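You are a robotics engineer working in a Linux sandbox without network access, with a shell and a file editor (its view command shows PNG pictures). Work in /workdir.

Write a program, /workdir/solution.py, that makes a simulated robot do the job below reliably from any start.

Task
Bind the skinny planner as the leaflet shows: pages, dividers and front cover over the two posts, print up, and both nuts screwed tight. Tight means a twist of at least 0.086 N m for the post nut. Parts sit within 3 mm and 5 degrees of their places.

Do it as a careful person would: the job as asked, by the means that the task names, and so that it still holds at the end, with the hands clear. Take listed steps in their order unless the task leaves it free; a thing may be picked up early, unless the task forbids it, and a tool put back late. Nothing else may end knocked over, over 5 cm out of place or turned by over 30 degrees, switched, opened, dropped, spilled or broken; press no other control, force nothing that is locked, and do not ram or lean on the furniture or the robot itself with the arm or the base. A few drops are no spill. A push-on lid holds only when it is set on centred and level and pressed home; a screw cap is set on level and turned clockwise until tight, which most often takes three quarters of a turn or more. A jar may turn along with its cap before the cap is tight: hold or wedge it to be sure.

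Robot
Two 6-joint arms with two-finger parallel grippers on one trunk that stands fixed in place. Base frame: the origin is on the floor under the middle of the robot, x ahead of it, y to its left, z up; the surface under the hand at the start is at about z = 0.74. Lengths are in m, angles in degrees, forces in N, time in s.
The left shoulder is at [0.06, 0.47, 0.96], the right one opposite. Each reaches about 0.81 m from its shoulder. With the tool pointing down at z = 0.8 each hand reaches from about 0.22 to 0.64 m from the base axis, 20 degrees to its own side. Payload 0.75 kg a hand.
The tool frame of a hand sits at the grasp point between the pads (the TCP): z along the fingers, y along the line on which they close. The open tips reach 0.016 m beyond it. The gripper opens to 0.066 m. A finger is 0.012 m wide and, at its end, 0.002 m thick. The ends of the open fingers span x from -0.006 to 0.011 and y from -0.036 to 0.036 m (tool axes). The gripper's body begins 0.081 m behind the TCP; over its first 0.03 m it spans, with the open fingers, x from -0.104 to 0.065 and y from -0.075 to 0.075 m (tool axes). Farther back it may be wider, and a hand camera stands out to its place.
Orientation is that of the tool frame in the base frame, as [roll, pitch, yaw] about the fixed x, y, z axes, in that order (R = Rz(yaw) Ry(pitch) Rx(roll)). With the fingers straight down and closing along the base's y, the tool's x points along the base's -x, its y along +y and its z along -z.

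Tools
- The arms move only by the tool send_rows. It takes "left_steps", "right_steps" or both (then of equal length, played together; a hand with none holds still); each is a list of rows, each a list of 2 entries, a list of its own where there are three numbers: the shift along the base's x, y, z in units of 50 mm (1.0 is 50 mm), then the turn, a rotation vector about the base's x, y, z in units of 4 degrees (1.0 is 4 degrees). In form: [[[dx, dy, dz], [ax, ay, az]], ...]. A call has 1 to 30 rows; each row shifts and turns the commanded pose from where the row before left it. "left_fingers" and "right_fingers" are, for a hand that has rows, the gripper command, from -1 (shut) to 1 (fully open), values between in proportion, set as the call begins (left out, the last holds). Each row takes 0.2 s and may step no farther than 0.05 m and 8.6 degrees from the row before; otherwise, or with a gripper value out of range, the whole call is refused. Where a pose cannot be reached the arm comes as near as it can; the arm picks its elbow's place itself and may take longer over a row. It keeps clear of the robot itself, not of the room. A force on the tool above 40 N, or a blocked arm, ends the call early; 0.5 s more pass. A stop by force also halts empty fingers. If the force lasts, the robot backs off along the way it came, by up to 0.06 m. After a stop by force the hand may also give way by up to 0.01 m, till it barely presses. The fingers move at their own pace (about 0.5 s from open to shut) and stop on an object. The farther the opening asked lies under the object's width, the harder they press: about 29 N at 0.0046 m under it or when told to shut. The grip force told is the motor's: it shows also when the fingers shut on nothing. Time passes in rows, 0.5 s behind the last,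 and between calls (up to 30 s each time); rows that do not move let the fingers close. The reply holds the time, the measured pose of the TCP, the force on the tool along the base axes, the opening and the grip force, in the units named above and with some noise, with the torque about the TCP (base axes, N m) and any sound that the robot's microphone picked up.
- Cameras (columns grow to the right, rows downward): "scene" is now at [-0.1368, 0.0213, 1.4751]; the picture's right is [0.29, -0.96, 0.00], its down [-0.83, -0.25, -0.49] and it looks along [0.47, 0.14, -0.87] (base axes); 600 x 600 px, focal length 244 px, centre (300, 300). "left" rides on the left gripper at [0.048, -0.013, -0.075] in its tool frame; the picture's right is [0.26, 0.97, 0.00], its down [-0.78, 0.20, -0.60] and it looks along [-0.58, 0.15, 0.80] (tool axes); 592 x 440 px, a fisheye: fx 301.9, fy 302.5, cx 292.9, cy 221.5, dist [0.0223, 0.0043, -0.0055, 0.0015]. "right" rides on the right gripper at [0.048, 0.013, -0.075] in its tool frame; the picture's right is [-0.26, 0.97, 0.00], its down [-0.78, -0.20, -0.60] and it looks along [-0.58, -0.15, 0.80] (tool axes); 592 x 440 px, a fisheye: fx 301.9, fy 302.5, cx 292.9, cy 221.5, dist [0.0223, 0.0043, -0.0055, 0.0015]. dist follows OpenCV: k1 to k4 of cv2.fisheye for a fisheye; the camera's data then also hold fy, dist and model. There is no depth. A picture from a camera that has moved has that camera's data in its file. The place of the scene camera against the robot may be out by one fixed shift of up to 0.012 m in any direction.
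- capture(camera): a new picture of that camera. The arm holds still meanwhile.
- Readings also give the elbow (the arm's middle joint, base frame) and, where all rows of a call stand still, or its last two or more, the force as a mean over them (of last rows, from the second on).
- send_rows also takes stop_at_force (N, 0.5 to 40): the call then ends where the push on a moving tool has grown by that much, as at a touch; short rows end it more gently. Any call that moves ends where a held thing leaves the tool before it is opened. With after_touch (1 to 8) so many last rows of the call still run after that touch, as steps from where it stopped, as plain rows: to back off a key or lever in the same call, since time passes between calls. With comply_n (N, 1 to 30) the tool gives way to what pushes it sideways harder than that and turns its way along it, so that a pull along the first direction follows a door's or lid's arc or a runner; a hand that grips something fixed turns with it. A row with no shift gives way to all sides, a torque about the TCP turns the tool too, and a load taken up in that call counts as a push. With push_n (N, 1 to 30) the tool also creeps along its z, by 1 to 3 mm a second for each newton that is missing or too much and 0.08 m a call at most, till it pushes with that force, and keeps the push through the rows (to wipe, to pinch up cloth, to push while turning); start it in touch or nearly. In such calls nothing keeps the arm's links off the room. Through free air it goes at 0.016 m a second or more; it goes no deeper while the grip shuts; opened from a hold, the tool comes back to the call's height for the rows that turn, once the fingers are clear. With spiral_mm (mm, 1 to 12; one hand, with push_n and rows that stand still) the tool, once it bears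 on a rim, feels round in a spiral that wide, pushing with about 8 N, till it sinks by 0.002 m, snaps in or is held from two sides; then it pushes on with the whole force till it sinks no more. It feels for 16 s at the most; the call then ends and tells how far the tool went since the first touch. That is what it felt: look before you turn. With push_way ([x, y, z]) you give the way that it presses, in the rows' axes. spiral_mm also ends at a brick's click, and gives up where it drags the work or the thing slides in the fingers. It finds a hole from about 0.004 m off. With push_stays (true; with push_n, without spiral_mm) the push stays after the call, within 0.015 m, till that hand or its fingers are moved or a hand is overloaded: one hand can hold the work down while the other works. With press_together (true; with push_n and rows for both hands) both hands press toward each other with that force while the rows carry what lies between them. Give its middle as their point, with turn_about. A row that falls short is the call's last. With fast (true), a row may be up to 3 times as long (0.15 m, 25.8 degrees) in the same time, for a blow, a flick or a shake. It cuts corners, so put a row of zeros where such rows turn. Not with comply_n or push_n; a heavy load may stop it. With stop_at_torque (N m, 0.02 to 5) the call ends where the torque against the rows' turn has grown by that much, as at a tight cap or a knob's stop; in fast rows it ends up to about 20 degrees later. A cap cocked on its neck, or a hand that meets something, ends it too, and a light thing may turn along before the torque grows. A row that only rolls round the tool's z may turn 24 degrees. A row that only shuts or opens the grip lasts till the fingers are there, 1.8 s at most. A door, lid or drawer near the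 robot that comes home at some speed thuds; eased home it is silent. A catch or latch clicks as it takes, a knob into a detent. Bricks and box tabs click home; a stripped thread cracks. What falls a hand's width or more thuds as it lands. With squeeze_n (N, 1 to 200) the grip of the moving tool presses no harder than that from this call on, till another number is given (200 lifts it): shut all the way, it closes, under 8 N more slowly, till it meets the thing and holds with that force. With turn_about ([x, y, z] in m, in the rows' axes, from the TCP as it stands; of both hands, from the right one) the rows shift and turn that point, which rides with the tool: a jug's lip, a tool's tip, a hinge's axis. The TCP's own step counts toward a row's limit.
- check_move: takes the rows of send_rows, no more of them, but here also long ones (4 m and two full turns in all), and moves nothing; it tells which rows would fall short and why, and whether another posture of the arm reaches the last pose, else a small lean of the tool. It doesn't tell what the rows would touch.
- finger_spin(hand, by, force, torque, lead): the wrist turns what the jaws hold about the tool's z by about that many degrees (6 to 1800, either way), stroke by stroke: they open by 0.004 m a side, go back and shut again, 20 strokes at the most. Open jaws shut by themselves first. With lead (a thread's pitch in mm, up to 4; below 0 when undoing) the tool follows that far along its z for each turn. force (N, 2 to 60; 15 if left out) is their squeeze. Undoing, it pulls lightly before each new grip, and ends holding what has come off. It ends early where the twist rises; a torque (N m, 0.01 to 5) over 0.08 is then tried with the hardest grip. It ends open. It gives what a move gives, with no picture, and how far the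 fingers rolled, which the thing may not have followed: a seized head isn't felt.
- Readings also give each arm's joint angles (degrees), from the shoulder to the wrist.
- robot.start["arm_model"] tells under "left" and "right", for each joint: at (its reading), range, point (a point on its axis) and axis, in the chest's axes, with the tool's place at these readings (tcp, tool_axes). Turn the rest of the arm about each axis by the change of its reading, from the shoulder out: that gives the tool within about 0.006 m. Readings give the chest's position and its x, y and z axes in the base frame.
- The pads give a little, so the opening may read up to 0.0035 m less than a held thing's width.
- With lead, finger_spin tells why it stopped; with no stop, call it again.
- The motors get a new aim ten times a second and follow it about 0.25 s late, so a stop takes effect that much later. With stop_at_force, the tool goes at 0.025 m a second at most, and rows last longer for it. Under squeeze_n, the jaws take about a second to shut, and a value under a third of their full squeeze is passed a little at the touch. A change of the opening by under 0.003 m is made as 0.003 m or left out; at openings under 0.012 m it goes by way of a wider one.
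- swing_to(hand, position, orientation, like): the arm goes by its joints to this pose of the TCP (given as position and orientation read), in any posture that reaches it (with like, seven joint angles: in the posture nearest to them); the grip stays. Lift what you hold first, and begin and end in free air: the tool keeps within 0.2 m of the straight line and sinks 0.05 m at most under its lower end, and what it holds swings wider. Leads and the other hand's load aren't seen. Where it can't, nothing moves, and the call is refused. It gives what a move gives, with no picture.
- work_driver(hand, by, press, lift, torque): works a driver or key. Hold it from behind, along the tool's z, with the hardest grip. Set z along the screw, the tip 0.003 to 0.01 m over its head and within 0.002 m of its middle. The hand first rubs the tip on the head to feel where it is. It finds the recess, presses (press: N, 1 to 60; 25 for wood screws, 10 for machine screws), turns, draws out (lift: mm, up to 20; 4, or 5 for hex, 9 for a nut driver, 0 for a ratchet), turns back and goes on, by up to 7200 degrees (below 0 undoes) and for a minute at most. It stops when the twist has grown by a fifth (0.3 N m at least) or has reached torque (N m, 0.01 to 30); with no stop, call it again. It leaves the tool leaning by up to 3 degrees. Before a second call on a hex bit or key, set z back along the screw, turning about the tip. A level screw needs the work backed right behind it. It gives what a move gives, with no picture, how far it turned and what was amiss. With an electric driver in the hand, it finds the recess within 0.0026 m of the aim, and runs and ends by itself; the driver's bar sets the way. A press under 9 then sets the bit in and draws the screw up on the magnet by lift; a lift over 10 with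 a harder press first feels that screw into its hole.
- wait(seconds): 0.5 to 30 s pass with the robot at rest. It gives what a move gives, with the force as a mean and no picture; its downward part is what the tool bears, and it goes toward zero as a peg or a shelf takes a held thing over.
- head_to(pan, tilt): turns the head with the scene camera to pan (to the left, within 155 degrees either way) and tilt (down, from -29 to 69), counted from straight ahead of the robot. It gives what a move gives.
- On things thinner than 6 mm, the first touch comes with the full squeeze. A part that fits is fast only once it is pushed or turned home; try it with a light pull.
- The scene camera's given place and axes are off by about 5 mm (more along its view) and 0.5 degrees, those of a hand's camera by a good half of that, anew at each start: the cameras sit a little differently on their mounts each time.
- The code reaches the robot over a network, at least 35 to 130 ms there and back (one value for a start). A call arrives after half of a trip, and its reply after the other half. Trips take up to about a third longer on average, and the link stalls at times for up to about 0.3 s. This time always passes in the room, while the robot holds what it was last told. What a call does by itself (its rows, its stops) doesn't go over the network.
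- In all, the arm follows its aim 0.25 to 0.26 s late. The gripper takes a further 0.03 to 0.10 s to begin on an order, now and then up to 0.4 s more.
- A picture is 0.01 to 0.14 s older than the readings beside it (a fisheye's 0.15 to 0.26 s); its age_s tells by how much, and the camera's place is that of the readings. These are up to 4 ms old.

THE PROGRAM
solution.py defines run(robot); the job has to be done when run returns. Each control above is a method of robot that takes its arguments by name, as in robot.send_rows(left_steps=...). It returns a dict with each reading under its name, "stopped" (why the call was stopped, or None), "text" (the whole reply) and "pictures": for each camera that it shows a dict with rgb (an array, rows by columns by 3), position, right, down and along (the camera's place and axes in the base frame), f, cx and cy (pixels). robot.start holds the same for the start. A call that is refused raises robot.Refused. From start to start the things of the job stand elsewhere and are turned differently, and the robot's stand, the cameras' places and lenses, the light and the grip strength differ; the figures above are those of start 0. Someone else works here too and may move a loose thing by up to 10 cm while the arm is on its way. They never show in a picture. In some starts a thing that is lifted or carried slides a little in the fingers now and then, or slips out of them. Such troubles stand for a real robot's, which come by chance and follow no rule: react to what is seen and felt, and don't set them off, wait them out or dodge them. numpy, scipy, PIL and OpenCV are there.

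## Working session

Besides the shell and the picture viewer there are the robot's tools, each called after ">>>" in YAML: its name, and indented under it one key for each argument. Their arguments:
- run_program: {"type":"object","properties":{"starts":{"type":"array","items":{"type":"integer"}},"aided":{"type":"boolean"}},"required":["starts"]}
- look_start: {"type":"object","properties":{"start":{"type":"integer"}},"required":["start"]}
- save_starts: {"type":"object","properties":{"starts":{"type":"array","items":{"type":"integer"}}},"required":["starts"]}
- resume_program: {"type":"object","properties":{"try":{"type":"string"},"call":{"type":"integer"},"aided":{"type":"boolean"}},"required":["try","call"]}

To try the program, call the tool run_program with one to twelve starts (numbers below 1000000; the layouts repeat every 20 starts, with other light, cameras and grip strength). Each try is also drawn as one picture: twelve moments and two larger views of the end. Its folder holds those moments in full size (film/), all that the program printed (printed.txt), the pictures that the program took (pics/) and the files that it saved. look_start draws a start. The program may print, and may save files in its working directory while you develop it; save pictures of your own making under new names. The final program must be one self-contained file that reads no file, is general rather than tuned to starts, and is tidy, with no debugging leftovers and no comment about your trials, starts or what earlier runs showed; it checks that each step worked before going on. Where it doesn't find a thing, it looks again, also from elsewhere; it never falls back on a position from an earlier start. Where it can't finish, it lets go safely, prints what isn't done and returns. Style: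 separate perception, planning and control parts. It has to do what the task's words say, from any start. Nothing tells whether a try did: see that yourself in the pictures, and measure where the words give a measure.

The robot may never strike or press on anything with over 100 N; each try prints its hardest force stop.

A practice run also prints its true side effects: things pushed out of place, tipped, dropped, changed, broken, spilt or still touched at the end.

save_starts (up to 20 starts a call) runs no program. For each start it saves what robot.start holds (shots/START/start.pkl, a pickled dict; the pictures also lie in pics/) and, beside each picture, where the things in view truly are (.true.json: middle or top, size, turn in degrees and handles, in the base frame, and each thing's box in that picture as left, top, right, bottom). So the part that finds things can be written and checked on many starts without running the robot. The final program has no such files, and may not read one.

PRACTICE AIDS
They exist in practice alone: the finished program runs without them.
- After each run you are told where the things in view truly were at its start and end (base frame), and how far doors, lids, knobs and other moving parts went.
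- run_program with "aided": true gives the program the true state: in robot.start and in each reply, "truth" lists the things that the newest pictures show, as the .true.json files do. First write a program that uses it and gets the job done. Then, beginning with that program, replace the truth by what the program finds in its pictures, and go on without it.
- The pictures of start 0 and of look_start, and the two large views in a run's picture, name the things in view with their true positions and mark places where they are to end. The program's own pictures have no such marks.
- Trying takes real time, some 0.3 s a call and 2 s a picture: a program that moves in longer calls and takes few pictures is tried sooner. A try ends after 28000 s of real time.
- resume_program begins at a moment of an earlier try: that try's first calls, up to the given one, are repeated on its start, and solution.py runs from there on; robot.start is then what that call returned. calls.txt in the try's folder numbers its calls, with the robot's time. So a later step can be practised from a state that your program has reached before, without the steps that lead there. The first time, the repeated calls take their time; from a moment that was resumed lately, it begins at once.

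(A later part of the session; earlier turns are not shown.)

```bash
cd /workdir; cat src/b_edges.py src/c_fit.py src/d_find.py
```

```text
# ======================================================================================
# The parts and the gripper
# ======================================================================================

# An edge is a row of numbers: a point on it, its direction, the way out of the area that it
# bounds, whether that area is the brighter (1) or the darker side (-1), and the wall under it.
POINT, ALONG, OUTWARD, POLARITY, WALL = slice(0, 3), slice(3, 6), slice(6, 9), 9, 10


def line_edges(start, end, outward, polarity=0, wall=0.0, trim=1.5, pitch=1.5):
    """Edges along a line that is given in millimetres."""
    start, end = np.array(start, float), np.array(end, float)
    length = np.linalg.norm(end - start)
    along = (end - start) / length
    places = np.linspace(trim, length - trim, max(2, int((length - 2 * trim) / pitch) + 1))
    return np.array([[*(start + along * s) * MM, *along, *outward, polarity, wall] for s in places])


def outline_edges(corners, **options):
    """Edges round a flat polygon whose corners (millimetres) run counter-clockwise."""
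    corners = np.c_[corners, np.zeros(len(corners))]
    return np.vstack([line_edges(a, b, np.cross(unit(b - a), [0, 0, 1]), **options)
                      for a, b in zip(corners, np.roll(corners, -1, 0))
                      if np.linalg.norm(b - a) > 4])


def circle_edges(x, y, radius, polarity=0, count=16, wall=0.0):
    """Edges round a flat circle that is given in millimetres."""
    return np.array([[(x + radius * np.cos(a)) * MM, (y + radius * np.sin(a)) * MM, 0,
                      -np.sin(a), np.cos(a), 0, np.cos(a), np.sin(a), 0, polarity, wall]
                     for a in (np.arange(count) + 0.5) * 2 * np.pi / count])


def box(x0, x1, y0, y1):
    return [(x0, y0), (x1, y0), (x1, y1), (x0, y1)]


TABLE_Z, TRAY_FLOOR_Z, TRAY_RIM_Z, RAIL_Z, POST_TOP_Z = 0.740, 0.746, 0.750, 0.758, 0.775
POSTS = np.array([[-36.0, 18.4, 0], [36.0, 18.4, 0]]) * MM
HOLE_RADIUS = 3.2 * MM
SHEET = box(-58.5, 58.5, -28, 28)

BLACK, CREAM, WHITE = (22, 21, 23), (205, 188, 152), (215, 200, 178)
TRAY_COLOUR, TABLE_COLOUR = (64, 64, 63), (184, 164, 126)


@dataclass(eq=False)
class Part:
    """A part as seen from above: coloured patches to search for and edges to measure by."""
    name: str
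    thickness: float
    patches: list
    edges: np.ndarray
    length: float = 117 * MM
    width: float = 56 * MM

    @property
    def colour(self):
        return self.patches[0][1]

    @property
    def is_plain(self):
        return self.colour != BLACK

    @cached_property
    def footprint(self):
        """A grid of points over the sheet and its tab."""
        outlines = [np.float32(patch) for patch, _ in self.patches]
        grid = [(x, y) for x in np.arange(-58.5, 70, 3) for y in np.linspace(-28, 28, 19)]
        inside = [p for p in grid if any(cv2.pointPolygonTest(o, p, False) >= 0 for o in outlines)]
        return np.c_[inside, np.zeros(len(inside))] * MM

    def underside(self, place):
        """The corners of the part's lower face."""
        corners = box(-self.length / 2, self.length / 2, -self.width / 2, self.width / 2)
        return carry(place, np.c_[corners, [-self.thickness] * 4])


def rim_edges(thickness, polarity=0, pitch=2.0):
    return outline_edges(SHEET, polarity=polarity, wall=thickness, trim=4, pitch=pitch)


def hole_edges(count):
    return np.vstack([circle_edges(x, y, HOLE_RADIUS / MM, -1, count) for x, y, _ in POSTS / MM])


def page_block(name, colour):
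    """A plain block. Its ends and its holes count for as much as its long sides."""
    sides, ends = rim_edges(5 * MM, pitch=4), rim_edges(5 * MM, pitch=1.7)
    edges = [sides[sides[:, ALONG][:, 1] == 0], ends[ends[:, ALONG][:, 0] == 0], hole_edges(24)]
    return Part(name, 5 * MM, [(SHEET, colour)], np.vstack(edges))


def divider(name, colour, tab_y):
    tab = [(58.5, tab_y - 12), (69.5, tab_y - 10), (69.5, tab_y + 10), (58.5, tab_y + 12)]
    rim = rim_edges(3 * MM)
    rim = rim[(rim[:, 0] < 58 * MM) | (np.abs(rim[:, 1] - tab_y * MM) > 14 * MM)]
    dots = [circle_edges(-48.73 + 19.9 * (column + row % 2 / 2), 8.75 - 6.31 * row, 1.95, 1, 6)
            for row in range(6) for column in range(5 - row % 2)]
    return Part(name, 3 * MM, [(SHEET, colour), (tab, colour)], np.vstack([rim, hole_edges(16), *dots]))


def printed_cover(name, patches, colour):
    edges = [rim_edges(3 * MM, polarity=-1)] + [outline_edges(p, polarity=1) for p in patches]
    return Part(name, 3 * MM, [(SHEET, BLACK)] + [(p, colour) for p in patches], np.vstack(edges))


STRIPES = [(-47.07, -38.3), (-30.05, -21.27), (-12.89, -5.58), (22.31, 30.05), (38.3, 47.07)]
BACK_COVER = printed_cover("back cover", [box(-55.9, 55.9, -26.25, 12.25)], CREAM)
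LEAFLET_ORDER = [
    page_block("note pages", (145, 168, 186)),
    divider("teal divider", (40, 140, 112), -13),
    page_block("week pages", WHITE),
    divider("orange divider", (215, 112, 34), 13),
    page_block("month pages", (212, 140, 146)),
    printed_cover("front cover", [box(*stripe, -26.25, 12.15) for stripe in STRIPES], WHITE),
]

NUT = Part("nut", 10 * MM, [], circle_edges(0, 0, 7.3, count=60, wall=10 * MM), 14.6 * MM, 14.6 * MM)
NUT_BORE = circle_edges(0, 0, 2.75, polarity=-1)
NUT_FACE = np.vstack([circle_edges(0, 0, 7.2, count=40), circle_edges(0, 0, 2.75, -1, 20)])
NUT_SEAT_Z = 0.777
THREAD_ANGLE, THREAD_LENGTH = 6 * 360 * DEG, 4.2 * MM

# A tray's frame is turned like the sheets in its slots. Its floor, rims and rails are boxes,
# given by their middle, length and width in millimetres and by the height of their top.
TRAY_EDGES = outline_edges(box(-136, 136, -126, 126), polarity=-1, trim=5, pitch=5)
TRAY_SIDE = 130 * MM
TRAY_SLOTS = [shift(15 * MM, y * MM) for y in (-86, 0, 86)]
TRAY_BOXES = ([(0, 0, 280, 260, TRAY_FLOOR_Z)]
              + [(x, 0, 4, 260, TRAY_RIM_Z) for x in (-138, 138)]
              + [(0, y, 280, 4, TRAY_RIM_Z) for y in (-128, 128)]
              + [(x, 0, 9, 234, RAIL_Z) for x in (-25, 55)])


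def post_edges(post, eye):
    """The outline of a post's chamfered top as seen from `eye`, in a frame level with that top."""
    radius, top_radius, chamfer = 2.55, 1.6, 1.8
    away = (post - eye)[:2] / eye[2]
    bearing = np.arctan2(away[1], away[0])
    edges = []
    for angle in bearing + np.linspace(-80, 80, 13) * DEG:
        out = np.array([np.cos(angle), np.sin(angle), 0])
        shoulder_shows = radius - chamfer * (away @ out[:2]) > top_radius
        point = out * radius - [0, 0, chamfer] if shoulder_shows else out * top_radius
        edges.append([*(post + point * MM), -out[1], out[0], 0, *out, 0, 0])
    for angle in bearing + np.array([-90, 90]) * DEG:
        out = np.array([np.cos(angle), np.sin(angle), 0])
        edges += [[*(post + (out * radius - [0, 0, depth]) * MM), 0, 0, 1, *out, 0, 0]
                  for depth in np.linspace(chamfer, 7, 6)]
    return np.array(edges)


DOWN = pose(np.diag([-1.0, 1.0, -1.0]))
TIP_DEPTH = 16 * MM
FULL_OPENING = 66 * MM
HAND_BODY = np.c_[box(-104, 65, -75, 75), [-81] * 4] * MM
# The outline of a finger's end, in millimetres in the tool frame, from its pad outwards.
FINGER_INNER = [(-15.75, 3.87, -24), (-1.57, 0, 16), (7.6, 0, 16)]
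FINGER_OUTER = [(8.2, 2.19, 16), (12.3, 10.54, -4)]


def finger_corners(opening, side):
    return (np.array(FINGER_INNER + FINGER_OUTER) + [0, opening / MM / 2, 0]) * [1, side, 1]


def finger_ends(opening):
    """The corners of both fingers' ends, in the tool frame."""
    return np.vstack([finger_corners(opening, side)[1:4] for side in (1, -1)]) * MM


def finger_edges(opening):
    edges = []
    for side in (1, -1):
        up_inside, far, near, outside, up_outside = finger_corners(opening, side)
        edges += [line_edges(far, near, (0, -side, 0), -1, trim=1, pitch=0.7),
                  line_edges(far, up_inside, (-1, 0, 0), -1, trim=3),
                  line_edges(outside, up_outside, (1, 0, 0), -1, trim=2, pitch=1)]
    return np.vstack(edges)


# ======================================================================================
# Perception
# ======================================================================================

class Picture:
    """An image with its lens and the camera's pose."""

    def __init__(self, data, gains=1.0):
        self.image = cv2.GaussianBlur(np.float32(np.asarray(data["rgb"]) * gains), (0, 0), 0.5)
        self.ceiling = 255 * gains
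        self.focal = np.array([data["f"], data.get("fy", data["f"])])
        self.centre = np.array([data["cx"], data["cy"]])
        self.fisheye = np.array(data["dist"]) if data.get("model") == "fisheye" else None
        axes = np.array([data["right"], data["down"], data["along"]]).T
        self.pose = pose(nearest_rotation(axes), data["position"])
        self.free = np.ones(self.image.shape[:2], np.uint8)

    def project(self, points):
        """The pixels of points that are given in the camera's own frame."""
        if self.fisheye is None:
            return points[..., :2] / np.maximum(points[..., 2:], 1e-6) * self.focal + self.centre
        radius = np.maximum(np.hypot(points[..., 0], points[..., 1]), 1e-12)
        angle = np.arctan2(radius, points[..., 2])
        bent = angle * np.polyval(np.r_[self.fisheye[::-1], 1], angle ** 2)
        return points[..., :2] * (bent / radius)[..., None] * self.focal + self.centre

    def sample(self, pixels, method=cv2.INTER_CUBIC):
        pixels = np.clip(pixels, -50, 2000).astype(np.float32)
        return cv2.remap(self.image, pixels[..., 0], pixels[..., 1], method)

    def shows(self, pixels):
        """Which of these pixels lie in the picture and aren't hidden by the hand."""
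        column, row = np.moveaxis(np.round(np.clip(pixels, -50, 2000)).astype(int), -1, 0)
        rows, columns = self.free.shape
        inside = (column > 2) & (row > 2) & (column < columns - 3) & (row < rows - 3)
        return inside & (self.free[row.clip(0, rows - 1), column.clip(0, columns - 1)] > 0)

    def pixels_of(self, points):
        return self.project(carry(inverse(self.pose), points))

    def hide(self, polygon):
        polygons = [np.round(polygon).astype(np.int32)]
        cv2.fillPoly(self.free, polygons, 0)
        cv2.polylines(self.free, polygons, True, 0, 7)


@dataclass
class Fit:
    """Where a set of edges lies, and which share of them the picture bears out."""
    place: np.ndarray
    in_camera: np.ndarray
    support: float
    information: np.ndarray


def edge_points(edges, in_camera):
    """The edges' points as the camera sees them: a wall that faces it ends at its foot."""
    points = edges[:, POINT].copy()
    eye = inverse(in_camera)[:3, 3]
    points[:, 2] -= edges[:, WALL] * (((eye - points) * edges[:, OUTWARD]).sum(1) > 0)
    return points


def seek_edges(picture, points, edges, in_camera, reach):
    """Looks across each edge, within `reach` pixels, for the nearest clear step in colour."""
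    def direction(vectors):
        return unit(picture.project(carry(in_camera, points + 0.1 * MM * vectors)) - pixels)

    pixels = picture.project(carry(in_camera, points))
    along = direction(edges[:, ALONG])
    across = along[:, ::-1] * [1, -1]
    across *= np.sign((direction(edges[:, OUTWARD]) * across).sum(1))[:, None]
    offsets = np.arange(-reach - 1.5, reach + 1.51, 0.25)
    line = pixels[:, None] + across[:, None] * offsets[None, :, None]
    profile = sum(picture.sample(line + side * along[:, None]) for side in (-0.8, 0, 0.8)) / 3
    fall = profile[:, :-8] - profile[:, 8:]
    offsets = offsets[4:-4]
    polarity = np.sign(fall.sum(2))
    strength = np.linalg.norm(fall, axis=2) * (polarity * edges[:, POLARITY, None] >= 0)
    rows = np.arange(len(edges))
    best = (strength * np.exp(-0.5 * (offsets / (0.8 * reach)) ** 2)).argmax(1)
    for _ in range(4):
        best = best.clip(2, len(offsets) - 3)
        best += np.stack([strength[rows, best + k] for k in (-1, 0, 1)]).argmax(0) - 1
    best = best.clip(2, len(offsets) - 3)
    before, peak, after = (strength[rows, best + k] for k in (-2, 0, 2))
    fraction = np.clip(0.5 * (before - after) / np.minimum(before - 2 * peak + after, -1e-6), -1, 1)
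    found = pixels + across * (offsets[best] + 0.5 * fraction)[:, None]
    visible = picture.shows(pixels)
    clear = visible & (peak > 10) & (peak >= before) & (peak >= after)
    return found, across, polarity[rows, best], clear, visible


def fit_edges(picture, edges, place, spread, reaches):
    """Moves `place` (by about `spread` at most) till the edges lie on those in the picture.

    A seventh unknown is how far bright areas bloom into dark ones.
    """
    guess = inverse(picture.pose) @ place
    prior = np.diag(np.r_[spread, 0.3] ** -2.0)
    state = np.zeros(7)
    for reach in reaches:
        in_camera = guess @ nudge(state)
        points = edge_points(edges, in_camera)
        found, across, polarity, clear, visible = seek_edges(picture, points, edges, in_camera, reach)
        if clear.sum() < 8:
            return Fit(place, guess, 0.0, np.zeros((6, 6)))

        def misses(x):
            pixels = picture.project(carry(guess @ nudge(x), points[clear]))
            return ((pixels - found[clear]) * across[clear]).sum(1) + x[6] * polarity[clear]

        miss, slope = jacobian(misses, state, [1e-5] * 3 + [1e-4] * 3 + [1e-3])
        step = np.zeros(7)
        for scale in reach / np.array([1, 2, 3, 5, 6]):
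            weight = 0.25 / scale ** 2 / (1 + ((miss + slope @ step) / scale) ** 2) ** 2
            normal = (slope.T * weight) @ slope
            step = -np.linalg.solve(normal + prior, (slope.T * weight) @ miss + prior @ state)
        state = state + step
    support = (np.abs(miss + slope @ step) < 0.7).sum() / max(visible.sum(), len(edges) / 2)
    return Fit(place @ nudge(state), guess @ nudge(state), support, normal[:6, :6])


def best_fit(picture, edges, places, spread, reaches):
    fits = [fit_edges(picture, edges, place, spread, reaches) for place in places]
    return max(fits, key=lambda fit: fit.support)


def hide_fingers(picture, mount, opening):
    """Marks the two wedges of a hand camera's picture that its fingers fill."""
    for side in (1, -1):
        wedge = picture.project(carry(inverse(mount), finger_corners(opening, side) * MM))
        wedge[0] += 900 * unit(wedge[0] - wedge[1])
        wedge[-1] += 900 * unit(wedge[-1] - wedge[-2])
        picture.hide(wedge)


def hide_part(picture, part, place):
    """Marks what a part in the hand covers."""
    corners = part.underside(place)
    corners = np.vstack([corners, corners + part.thickness * place[:3, 2]])
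    shares = np.linspace(0, 1, 8)[:, None, None]
    points = (corners + shares * (np.roll(corners, 1, 0) - corners)).reshape(-1, 3)
    picture.hide(cv2.convexHull(picture.pixels_of(points).astype(np.float32))[:, 0])


def fit_mount(picture, tool, opening):
    """The camera's pose in the tool frame, from where the fingers' ends appear; or None."""
    offsets = [np.zeros(3), *(2.2 * MM * np.vstack([np.eye(3), -np.eye(3)]))]
    fit = best_fit(picture, finger_edges(opening), [tool @ shift(*offset) for offset in offsets],
                   [2 * MM] * 3 + [1e-4] * 3, (9, 6, 4, 2))
    return inverse(fit.in_camera) if fit.support > 0.8 else None


def contrast_features(image):
    """Brightness and two hues as logarithms, so that exposure and colour cast only add to them."""
    red, green, blue = np.moveaxis(np.log(np.maximum(np.asarray(image, np.float32), 0) + 25), -1, 0)
    return np.stack([(red + green + blue) / 3, 2 * (red - green), 2 * (blue - green)], -1)


def appearance(image, part):
    """What a part is searched by. Round a plain sheet, all colours that are far from its own count alike."""
    if not part.is_plain:
        return contrast_features(image)
    way = (contrast_features(image) - contrast_features(part.colour)) * np.float32([0.5, 1, 1])
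    far = np.linalg.norm(way, axis=-1, keepdims=True)
    return np.concatenate([way / (0.3 + far), far ** 2 / (0.04 + far ** 2)], -1)


def top_view(picture, z, area, pitch):
    """The picture laid on a level plane; rows run along the base's x, columns along its y."""
    x0, x1, y0, y1 = area
    x, y = np.meshgrid(np.arange(x0, x1, pitch), np.arange(y0, y1, pitch), indexing="ij")
    pixels = picture.pixels_of(np.stack([x, y, np.full_like(x, z)], -1))
    return picture.sample(pixels, cv2.INTER_LINEAR), picture.shows(pixels)


def drawn(part, yaw, pitch, ground, margin=10 * MM):
    """The part on a plain ground as a top view would show it, and the area that counts."""
    fine = 3
    reach = max(np.linalg.norm(patch, axis=1).max() for patch, _ in part.patches) * MM + margin
    half = int(reach / pitch) + 1
    size = (2 * half + 1) * fine
    image = np.full((size, size, 3), ground, np.float32)
    area = np.zeros((size, size), np.float32)
    for patch, colour in part.patches:
        corners = np.array(patch) * MM @ turn([0, 0, yaw])[:2, :2].T / pitch * fine + (size - 1) / 2
        polygon = [np.round(corners[:, ::-1]).astype(np.int32)]
        cv2.fillPoly(image, polygon, colour)
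        cv2.fillPoly(area, polygon, 1)
        cv2.polylines(area, polygon, True, 1, int(2 * margin / pitch * fine))
    image, area = (cv2.resize(a, None, fx=1 / fine, fy=1 / fine, interpolation=cv2.INTER_AREA)
                   for a in (image, area))
    return appearance(cv2.GaussianBlur(image, (0, 0), 0.8), part), area


def peaks(scores, area, pitch, spacing, count):
    """The highest points of a top view's scores, as (row, column, x, y), best first."""
    scores = scores.astype(np.float32)
    for _ in range(count):
        row, column = np.unravel_index(scores.argmax(), scores.shape)
        yield row, column, area[0] + row * pitch, area[2] + column * pitch
        cv2.circle(scores, (int(column), int(row)), int(spacing / pitch), -9, -1)


def under(values, kernel):
    return cv2.filter2D(values, -1, kernel, borderType=cv2.BORDER_CONSTANT)


def search(picture, part, z, area, pitch, yaws, count):
    """The likeliest level poses of a part at about height z, best first."""
    image, shown = top_view(picture, z, area, pitch)
    shown = shown.astype(np.float32)
    view = appearance(cv2.GaussianBlur(image, (0, 0), 0.6), part) * shown[..., None]
    energy, channels = (view ** 2).sum(2), range(view.shape[2])
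    best, best_yaw = np.full(shown.shape, -1.0), np.zeros(shown.shape)
    for yaw in yaws:
        drawings = [drawn(part, yaw, pitch, ground) for ground in (TRAY_COLOUR, TABLE_COLOUR)]
        weight = drawings[0][1]
        seen = under(shown, weight) + 1e-3
        means = np.stack([under(view[..., k], weight) / seen for k in channels], -1)
        spread = np.maximum(under(energy, weight) - seen * (means ** 2).sum(2), 0)
        for drawing, _ in drawings:
            drawing = drawing - np.average(drawing.reshape(weight.size, -1), 0, weight.ravel())
            kernel = drawing * weight[..., None]
            overlap = sum(under(view[..., k], kernel[..., k]) - means[..., k] * under(shown, kernel[..., k])
                          for k in channels)
            own = (kernel * drawing).sum()
            likeness = overlap / np.sqrt(own * (spread + 0.1 * own))
            best_yaw[likeness > best] = yaw
            best = np.maximum(best, likeness)
    return [flat_pose(x, y, z, best_yaw[row, column])
            for row, column, x, y in peaks(best, area, pitch, part.width / 2, count)]
```

```bash
cd /workdir; cat src/e_sight.py src/f_model.py
```

```text
WORK_AREA = (0.12, 0.62, -0.45, 0.85)
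FARTHEST_X = 0.56
SHEET_SPREAD = [5 * MM] * 3 + [2 * DEG] * 3
SHEET_REACHES = (12, 8, 5, 3, 2, 2)
SURE, PLAUSIBLE = 0.8, 0.55


def area_round(place, reach):
    x, y = place[:2, 3]
    return x - reach, x + reach, y - reach, y + reach


def seen_at_height(picture, place, z):
    """The pose slid along its line of sight to the height z."""
    sight = (place - picture.pose)[:3, 3]
    return shift(*sight * (z - place[2, 3]) / sight[2]) @ place


def white_balance(picture):
    """The gains for red, green and blue that give the table its own hue in a view from afar."""
    image, shown = top_view(picture, TABLE_Z, WORK_AREA, 5 * MM)
    colours, table = image[shown], np.array(TABLE_COLOUR, float)
    for width in (0.5, 0.3, 0.15, 0.1, 0.1):
        distances = np.linalg.norm((contrast_features(colours) - contrast_features(table)) * [0.4, 1, 1], axis=1)
        table = np.average(colours, 0, np.exp(-0.5 * (distances / width) ** 2) + 1e-9)
    gains = TABLE_COLOUR / table
    return np.clip(gains / gains.mean(), 0.75, 1.3)


def colour_misses(picture, colour):
    """How far a seen colour is from each sheet's own, under the exposure and glare that suit it best."""
    exposures, glares = np.array(list(product(np.geomspace(0.4, 2.5, 40), (0, 20, 40)))).T
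    own = np.array([sheet.colour for sheet in LEAFLET_ORDER])[:, None]
    shades = contrast_features(np.minimum((own + glares[:, None]) * exposures[:, None], picture.ceiling))
    misses = np.linalg.norm(shades - contrast_features(colour), axis=2)
    return np.hypot(misses, 0.2 * np.log(exposures)).min(1)


def has_colour(picture, part, place):
    """Whether both halves of a plain sheet are about as near its colour as to another sheet's."""
    for side in (-1, 1) if part.is_plain else ():
        grid = [(x, side * y, 0) for x, y in product(range(-52, 53, 4), (10, 16, 22))]
        pixels = picture.pixels_of(carry(place, np.array([grid]) * MM))
        colours = picture.sample(pixels)[picture.shows(pixels)]
        if len(colours) > 10:
            darker = colours[colours.sum(1) <= np.percentile(colours.sum(1), 70)]
            misses = colour_misses(picture, np.median(darker, 0))
            if misses[LEAFLET_ORDER.index(part)] > 1.3 * misses.min():
                return False
    return True


def both_ends(*places):
    return [place @ end for place, end in product(places, ENDS)]


def sheet_candidates(picture, part, z, area, pitch, count):
    """Likely level poses of a sheet, best first; each may be turned end for end."""
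    yaws = np.arange(0, 180 if part.is_plain else 360, 10) * DEG
    places = search(picture, part, z, area, pitch, yaws, 12)
    return [place for place in places if has_colour(picture, part, place)][:count]


def fit_lying(picture, part, place, spread, reaches):
    """Fits a sheet either way round. A poor fit may have caught some of the edges alone, so it's slid about."""
    fit = best_fit(picture, part.edges, both_ends(place), spread, reaches)
    across = [] if part.is_plain else [shift(y=y * MM) for y in (-14, 14, 40)]
    for slides in (across, [shift(x * MM) for x in range(-27, 28, 9)]):
        if slides and fit.support < SURE:
            slid = best_fit(picture, part.edges, both_ends(*[fit.place @ slide for slide in slides]), spread, reaches)
            fit = max(fit, slid, key=lambda fit: fit.support)
    return fit


def could_lie(part, place):
    """Whether a sheet's lowest corner is somewhere between the table and the posts' ends."""
    return TABLE_Z - 10 * MM < part.underside(place)[:, 2].min() < POST_TOP_Z + 10 * MM


def fit_leaning(picture, part, place, reaches):
    """Fits a sheet that looks as if it lay about there, but may lean and lie higher or lower."""
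    leans = [tipped(x * DEG, y * DEG) for x, y in product((-34, -17, 0, 17, 34), (-12, 0, 12))]
    starts = [seen_at_height(picture, place, z) @ lean for lean, z in product(leans, (0.746, 0.758, 0.770, 0.782))]
    for survivors in (6, 1):
        fits = [fit_edges(picture, part.edges, start, [6 * MM] * 3 + [8 * DEG] * 3, reaches) for start in starts]
        fits = sorted(fits, key=lambda fit: (not could_lie(part, fit.place), -fit.support))[:survivors]
        starts = both_ends(*[fit.place @ shift(x * MM) for fit in fits for x in (-8, 0, 8)])
    return fits[0]


def spot_sheets(picture, part, z, area, enough, may_lean=False):
    """Where a picture taken from afar shows the sheet, likeliest first."""
    spread, reaches = [8 * MM, 8 * MM, 5 * MM, 1 * DEG, 1 * DEG, 5 * DEG], (5, 3, 2, 2)
    candidates = sheet_candidates(picture, part, z, area, 3 * MM, 4)
    fits = [fit_lying(picture, part, place, spread, reaches) for place in candidates]
    if may_lean and all(fit.support < SURE for fit in fits):
        fits += [fit_leaning(picture, part, place, reaches) for place in candidates[:2]]
    places = []
    for fit in sorted(fits, key=lambda fit: -fit.support):
        place = levelled(seen_at_height(picture, fit.place, z))
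        if fit.support > enough and place[0, 3] < FARTHEST_X and all(apart(place, p) > 20 * MM for p in places):
            places.append(place)
    return places


def sight_sheet(picture, part, guess):
    """Measures a sheet that lies near the guess in a close picture, level or leaning; or None."""
    def measured(place):
        return fit_lying(picture, part, place, SHEET_SPREAD, SHEET_REACHES)

    def attempts():
        yield measured(guess)
        candidates = sheet_candidates(picture, part, guess[2, 3], area_round(guess, 0.17), 2.5 * MM, 3)
        yield from map(measured, candidates)
        leaning = (fit_leaning(picture, part, place, SHEET_REACHES) for place in candidates[:2])
        yield from (fit for fit in leaning if fit.support > SURE)

    fits = []
    for fit in attempts():
        if fit.support > PLAUSIBLE and could_lie(part, fit.place) and has_colour(picture, part, fit.place):
            fits.append(fit)
            if fit.support > SURE:
                break
    return measured(max(fits, key=lambda fit: fit.support).place) if fits else None


def fit_level(picture, edges, places):
    """Fits something that is known to lie level and at the height of the places."""
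    spread = [3 * MM, 3 * MM, 0.5 * MM, 0.3 * DEG, 0.3 * DEG, 3 * DEG]
    starts = [shift(x * MM, y * MM) @ place for place in places for x, y in product((0, -2, 2, -4, 4), repeat=2)]
    return best_fit(picture, edges, starts, spread, (4, 3, 2, 2))


def sight_stack(picture, top, known):
    """Measures the top sheet of the planner, which may have been slid since it was known; or None."""
    fit = fit_level(picture, top.edges, [known])
    if fit.support < SURE:
        spread = [6 * MM, 6 * MM, 0.7 * MM, 0.4 * DEG, 0.4 * DEG, 4 * DEG]
        for place in [known, *sheet_candidates(picture, top, known[2, 3], area_round(known, 0.17), 2.5 * MM, 4)]:
            place = levelled(fit_lying(picture, top, place, spread, SHEET_REACHES).place, known[2, 3])
            moved = fit_level(picture, top.edges, [place])
            is_likely = moved.support > SURE or is_near(place, known, 30 * MM, 20 * DEG)
            is_end_for_end = is_near(place @ ENDS[1], known, 8 * MM, 8 * DEG)
            if is_likely and not is_end_for_end and moved.support > fit.support + 0.1:
                fit = moved
    return fit if fit.support > PLAUSIBLE else None


def sight_round_post(picture, top, known, post):
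    """Measures the planner from close by a post, about which it may have swung; or None."""
    edges = top.edges[np.linalg.norm(top.edges[:, POINT] - post, axis=1) < 60 * MM]
    swings = [known @ shift(*post) @ flat_pose(0, 0, 0, yaw * DEG) @ shift(*-post) for yaw in (0, -5, -10, 5, -20)]
    for places in (swings[:1], swings[1:]):
        fit = fit_level(picture, edges, places)
        if fit.support > SURE:
            return fit
    return None


def sight_held(picture, part, guess):
    """Measures a part in the fingers, where it may have slid since it was at the guess; or None."""
    if part is NUT:
        slides = [shift(z=z * MM) for z in (-2, -4, -6)]
        spread, reaches, enough = [1 * MM, 1 * MM, 0.5 * MM, 1e-3, 1e-3, 1e-4], (6, 4, 3, 2, 2), 0.3
    else:
        leans = [tipped(x * DEG, y * DEG) for x, y in ((0, 0), (0, -7), (0, 7), (-9, 0), (9, 0))]
        slides = [shift(x * MM, 0, z * MM) @ lean for x, z, lean in product((-7, 0, 7), (0, -6), leans)]
        spread, reaches, enough = [3 * MM] * 3 + [3 * DEG] * 3, SHEET_REACHES, PLAUSIBLE
    fit = fit_edges(picture, part.edges, guess, spread, reaches)
    if fit.support < SURE:
        slid = best_fit(picture, part.edges, [guess @ slide for slide in slides], spread, reaches)
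        fit = slid if slid.support > fit.support + 0.05 else fit
    return fit if fit.support > enough else None


def sight_posts(picture, top, posts):
    """Measures posts that stand in the holes of the top sheet; the fit is level with their ends."""
    eye = carry(inverse(top), picture.pose[:3, 3])
    edges = np.vstack([post_edges(post, eye) for post in posts])
    starts = [top @ shift(x * MM, y * MM) for x, y in ((0, 0), (0.6, 0), (-0.6, 0), (0, 0.6), (0, -0.6))]
    spread = [1 * MM, 1 * MM, 0.05 * MM, 1e-4, 1e-4, 1 * DEG if len(posts) > 1 else 1e-4]
    return best_fit(picture, edges, starts, spread, (3, 2, 2))


def nut_candidates(picture, z, area, pitch, count, sides):
    """Level poses of spots that are yellower than what lies round them, best first.

    Of twelve sides, the given number with the least contrast count.
    """
    image, shown = top_view(picture, z, area, pitch)
    image = np.maximum(image, 0) + 10
    brass = np.log(image[..., 0] / image[..., 2])
    x, y = np.meshgrid(*[np.arange(-int(15 * MM / pitch), int(15 * MM / pitch) + 1) * pitch / MM] * 2)
    radius, sector = np.hypot(x, y), np.floor(np.arctan2(y, x) / (30 * DEG)) % 12
    contrasts = []
    for k in range(12):
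        ring, outside = ((sector == k) & (low < radius) & (radius < high) for low, high in ((2.5, 6.5), (10, 15)))
        contrasts.append(under(brass, (ring / ring.sum() - outside / outside.sum()).astype(np.float32)))
    scores = np.sort(contrasts, 0)[:sides].mean(0) * cv2.erode(shown.astype(np.uint8), (radius < 5).astype(np.uint8))
    return [flat_pose(x, y, z, 0) for row, column, x, y in peaks(scores, area, pitch, 15 * MM, count)
            if scores[row, column] > 0.25]


def spot_nuts(picture, z, area):
    """Where a picture taken from afar shows nuts, likeliest first."""
    return [place for place in nut_candidates(picture, z, area, 1.2 * MM, 6, 2) if place[0, 3] < FARTHEST_X]


def sight_nuts(picture, guess, reach):
    """Measures the upright nuts within `reach` of the guess in a close picture, nearest first."""
    edges, z = np.vstack([NUT.edges, NUT_BORE]), guess[2, 3]
    fits = [best_fit(picture, edges, [seen_at_height(picture, place, z + rise * MM) for rise in (0, -7, 7)],
                     [3 * MM] * 3 + [1e-3, 1e-3, 1e-4], (6, 4, 3, 2, 2))
            for place in nut_candidates(picture, z, area_round(guess, reach + 15 * MM), 0.6 * MM, 5, 6)]
    places = [flat_pose(*fit.place[:3, 3], yaw_of(guess)) for fit in fits if fit.support > PLAUSIBLE]
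    return sorted(places, key=lambda place: apart(place, guess))


def shows_nut(picture, place):
    """Whether the top face of a nut at this place would have the colour or the glint of brass."""
    pixels = picture.pixels_of(carry(place, [circle_edges(0, 0, 5, count=24)[:, POINT]]))
    red, _, blue = np.maximum(picture.sample(pixels)[picture.shows(pixels)], 0).T
    brass = np.maximum(np.log((red + 10) / (blue + 10)), (red - 130) / 100)
    return len(brass) > 6 and np.percentile(brass, 30) > 0.7


def sight_nut_face(picture, guess):
    """The pose of a nut's top face that is close to the guess; the guess where the picture doesn't tell."""
    starts = [guess @ shift(x * MM, y * MM) for x, y in ((0, 0), (1, 0), (-1, 0), (0, 1), (0, -1))]
    fit = best_fit(picture, NUT_FACE, starts, [1 * MM] * 3 + [1e-4] * 3, (4, 3, 2, 2))
    return seen_at_height(picture, fit.place, guess[2, 3]) if fit.support > 0.5 else guess


def spot_tray(picture, guesses):
    """The pose of a tray that lies near one of the guesses; or None."""
    spread = [5 * MM, 5 * MM, 1 * MM, 0.3 * DEG, 0.3 * DEG, 3 * DEG]
    fit = best_fit(picture, TRAY_EDGES, [at_height(guess, TRAY_RIM_Z) for guess in guesses], spread, (8, 5, 3, 2))
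    return levelled(fit.place, TRAY_RIM_Z) if fit.support > PLAUSIBLE else None
# ======================================================================================
# Planning: the arm's geometry
# ======================================================================================

class Chain:
    """An arm's six joints as the robot reads them, in the base frame."""

    def __init__(self, model, chest):
        self.real = real = [k for k, (low, high) in enumerate(model["range"]) if high > low]
        self.rest = np.radians(model["at"])[real]
        self.limits = np.radians(model["range"])[real]
        self.axes = unit(np.array(model["axis"])[real]) @ chest[:3, :3].T
        self.points = carry(chest, np.array(model["point"])[real])
        self.tool = chest @ pose(nearest_rotation(np.array(model["tool_axes"]).T), model["tcp"])
        shoulder, elbow, wrist = self.points[[1, 2, 4]]
        self.shoulder = shift(*shoulder)
        self.span = np.linalg.norm(elbow - shoulder) + np.linalg.norm(wrist - elbow)
        self.wrist = carry(inverse(self.tool), wrist)

    def forward(self, angles):
        """The tool's pose, and how it shifts and turns with each joint."""
        link, axes, points = np.eye(4), [], []
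        for axis, point, rotation in zip(self.axes, self.points, turn(self.axes * (angles - self.rest)[:, None])):
            axes.append(link[:3, :3] @ axis)
            points.append(carry(link, point))
            link = link @ pose(rotation, point - rotation @ point)
        tool = link @ self.tool
        return tool, np.hstack([np.cross(axes, tool[:3, 3] - points), axes]).T


def solve_angles(forward, goal, near):
    """Joint angles close to `near` that bring the tool to the goal, and whether they do."""
    angles = np.array(near, float)
    for _ in range(30):
        tool, slope = forward(angles)
        miss = difference(goal, tool)
        if np.abs(miss).max() < 1e-6:
            break
        step = np.linalg.solve(slope.T @ slope + 1e-6 * np.eye(6), slope.T @ miss)
        angles += step * min(1, 0.3 / np.abs(step).max())
    return angles, np.abs(miss).max() < 1e-4


@dataclass
class Landmark:
    """A level thing that stood still while it was seen, once or more, as (angles, fit)."""
    place: np.ndarray
    height: float
    sightings: list = field(default_factory=list)


class ArmModel:
    """Where a hand and its camera truly are, learnt from the landmarks that the camera sees.

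    The unknowns are each joint's offset, how far it sags under its lever, and the camera's mount.
    """
    SPREAD = np.r_[np.array([0.3, 1.5, 1.5, 3, 3, 5]) * DEG, [1.5 * DEG] * 6, [1 * MM] * 3, [0.25 * DEG] * 3]
    POSTURE = np.array([32, 92, 0, 55]) * DEG
    SIGHTING_SPREAD = np.array([0.2 * MM, 0.2 * MM, 0.3 * MM, 0.3 * DEG, 0.2 * DEG, 0.1 * DEG])
    HEIGHT_SPREAD = 0.5 * MM

    def __init__(self, chain, mount):
        self.chain = chain
        self.mount = mount
        self.errors = np.zeros(len(self.SPREAD))
        self.landmarks = []

    def levers(self, angles):
        return self.chain.forward(angles)[1][2]

    def forward(self, angles):
        return self.chain.forward(angles + self.errors[:6] + self.errors[6:12] * self.levers(angles))

    def tool(self, angles):
        return self.forward(angles)[0]

    def camera_in_tool(self):
        return self.mount @ nudge(self.errors[12:])

    def camera(self, angles):
        return self.tool(angles) @ self.camera_in_tool()

    def reach(self, goal):
        """The elbow-up joint angles for a true pose of the tool, or None."""
        chain = self.chain
        if np.linalg.norm(carry(goal, chain.wrist) - chain.shoulder[:3, 3]) > chain.span:
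            return None
        bearings = [np.arctan2(*(place - chain.shoulder)[1::-1, 3]) for place in (goal, chain.tool)]
        seed = np.r_[chain.rest[0] + chain.axes[0, 2] * wrapped(bearings[0] - bearings[1]), self.POSTURE, 0]
        tool, slope = self.forward(seed)
        seed[5] = slope[5, 5] * wrapped(yaw_of(goal) - yaw_of(tool))
        angles, reached = solve_angles(self.forward, goal, seed)
        angles = wrapped(angles)
        return angles if reached and self.leeway(angles) > 0 else None

    def leeway(self, angles):
        """How far the tightest joint is from its stop, a straight elbow or a straight wrist."""
        low, high = self.chain.limits.T
        return min((angles - low).min(), (high - angles).min(), (angles[2] - 16 * DEG) / 2, angles[4] - 4 * DEG)

    def learn(self, landmark, angles, fit):
        """Adds a sighting, then adjusts the arm's errors and the landmarks' places together."""
        if not landmark.sightings:
            self.landmarks.append(landmark)
        landmark.sightings.append((angles, fit))
        for _ in range(3):
            self.adjust()

    def forget(self, landmark):
        self.landmarks = [other for other in self.landmarks if other is not landmark]
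        self.errors[:] = 0
        for _ in range(5):
            self.adjust()

    def worst_miss(self, landmark):
        misses = [self.sighting_miss(landmark.place, *sighting)[0] for sighting in landmark.sightings]
        return np.linalg.norm(np.array(misses)[:, :3], axis=1).max()

    def adjust(self):
        count = len(self.errors)
        size = count + 4 * len(self.landmarks)
        normal, pull = np.zeros((size, size)), np.zeros(size)
        normal[:count, :count] = np.diag(self.SPREAD ** -2.0)
        pull[:count] = -self.errors / self.SPREAD ** 2
        for first, landmark in zip(range(count, size, 4), self.landmarks):
            normal[first + 2, first + 2] += self.HEIGHT_SPREAD ** -2
            pull[first + 2] += (landmark.height - landmark.place[2, 3]) / self.HEIGHT_SPREAD ** 2
            unknowns = np.r_[:count, first:first + 4]
            for angles, fit in landmark.sightings:
                miss, slope = self.sighting_miss(landmark.place, angles, fit)
                weight = np.linalg.inv(np.linalg.inv(fit.information + np.eye(6))
                                       + np.diag(self.SIGHTING_SPREAD ** 2))
                weight /= 1 + (miss @ weight @ miss) / 30 * (len(self.landmarks) > 1)
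                normal[np.ix_(unknowns, unknowns)] += slope.T @ weight @ slope
                pull[unknowns] -= slope.T @ weight @ miss
        step = np.linalg.solve(normal, pull)
        self.errors += step[:count]
        for change, landmark in zip(step[count:].reshape(-1, 4), self.landmarks):
            landmark.place = flat_pose(*(np.r_[landmark.place[:3, 3], yaw_of(landmark.place)] + change))

    def sighting_miss(self, place, angles, fit):
        """How far a landmark lies from where it was seen, and how that changes with each unknown."""
        tool, joints = self.forward(angles)
        camera = tool @ self.camera_in_tool()
        back = place[:3, :3].T

        def felt_at_landmark(motions, centre):
            shifts = motions[:3] + np.cross(motions[3:].T, place[:3, 3] - centre).T
            return np.vstack([back @ shifts, back @ motions[3:]])

        joints = felt_at_landmark(joints, tool[:3, 3])
        mount = felt_at_landmark(np.kron(np.eye(2), camera[:3, :3]), camera[:3, 3])
        own = felt_at_landmark(np.eye(6)[:, [0, 1, 2, 5]], place[:3, 3])
        slope = np.hstack([-joints, -joints * self.levers(angles), -mount, own])
        return as_vector(inverse(camera @ fit.in_camera) @ place), slope


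def straight_path(model, start, end, pace):
    """Joint angles that take the tool along a straight line, by at most `pace` or 7 degrees a step."""
    ends = [model.tool(angles)[:3, 3] for angles in (start, end)]
    count = int(max(np.linalg.norm(ends[1] - ends[0]) / pace, np.abs(end - start).max() / (7 * DEG))) + 1
    while True:
        path = []
        for share in np.arange(1, count + 1) / count:
            between = start + share * (end - start)
            goal = pose(model.tool(between)[:3, :3], ends[0] + share * (ends[1] - ends[0]))
            angles, reached = solve_angles(model.forward, goal, between)
            path.append(angles if reached and model.leeway(angles) > 0 else between)
        tools = [model.tool(angles) for angles in [start, *path]]
        if count > 90 or all(np.linalg.norm(difference(b, a)[3:]) < 6.5 * DEG for a, b in zip(tools, tools[1:])):
            return path
        count += 1 + count // 5
```

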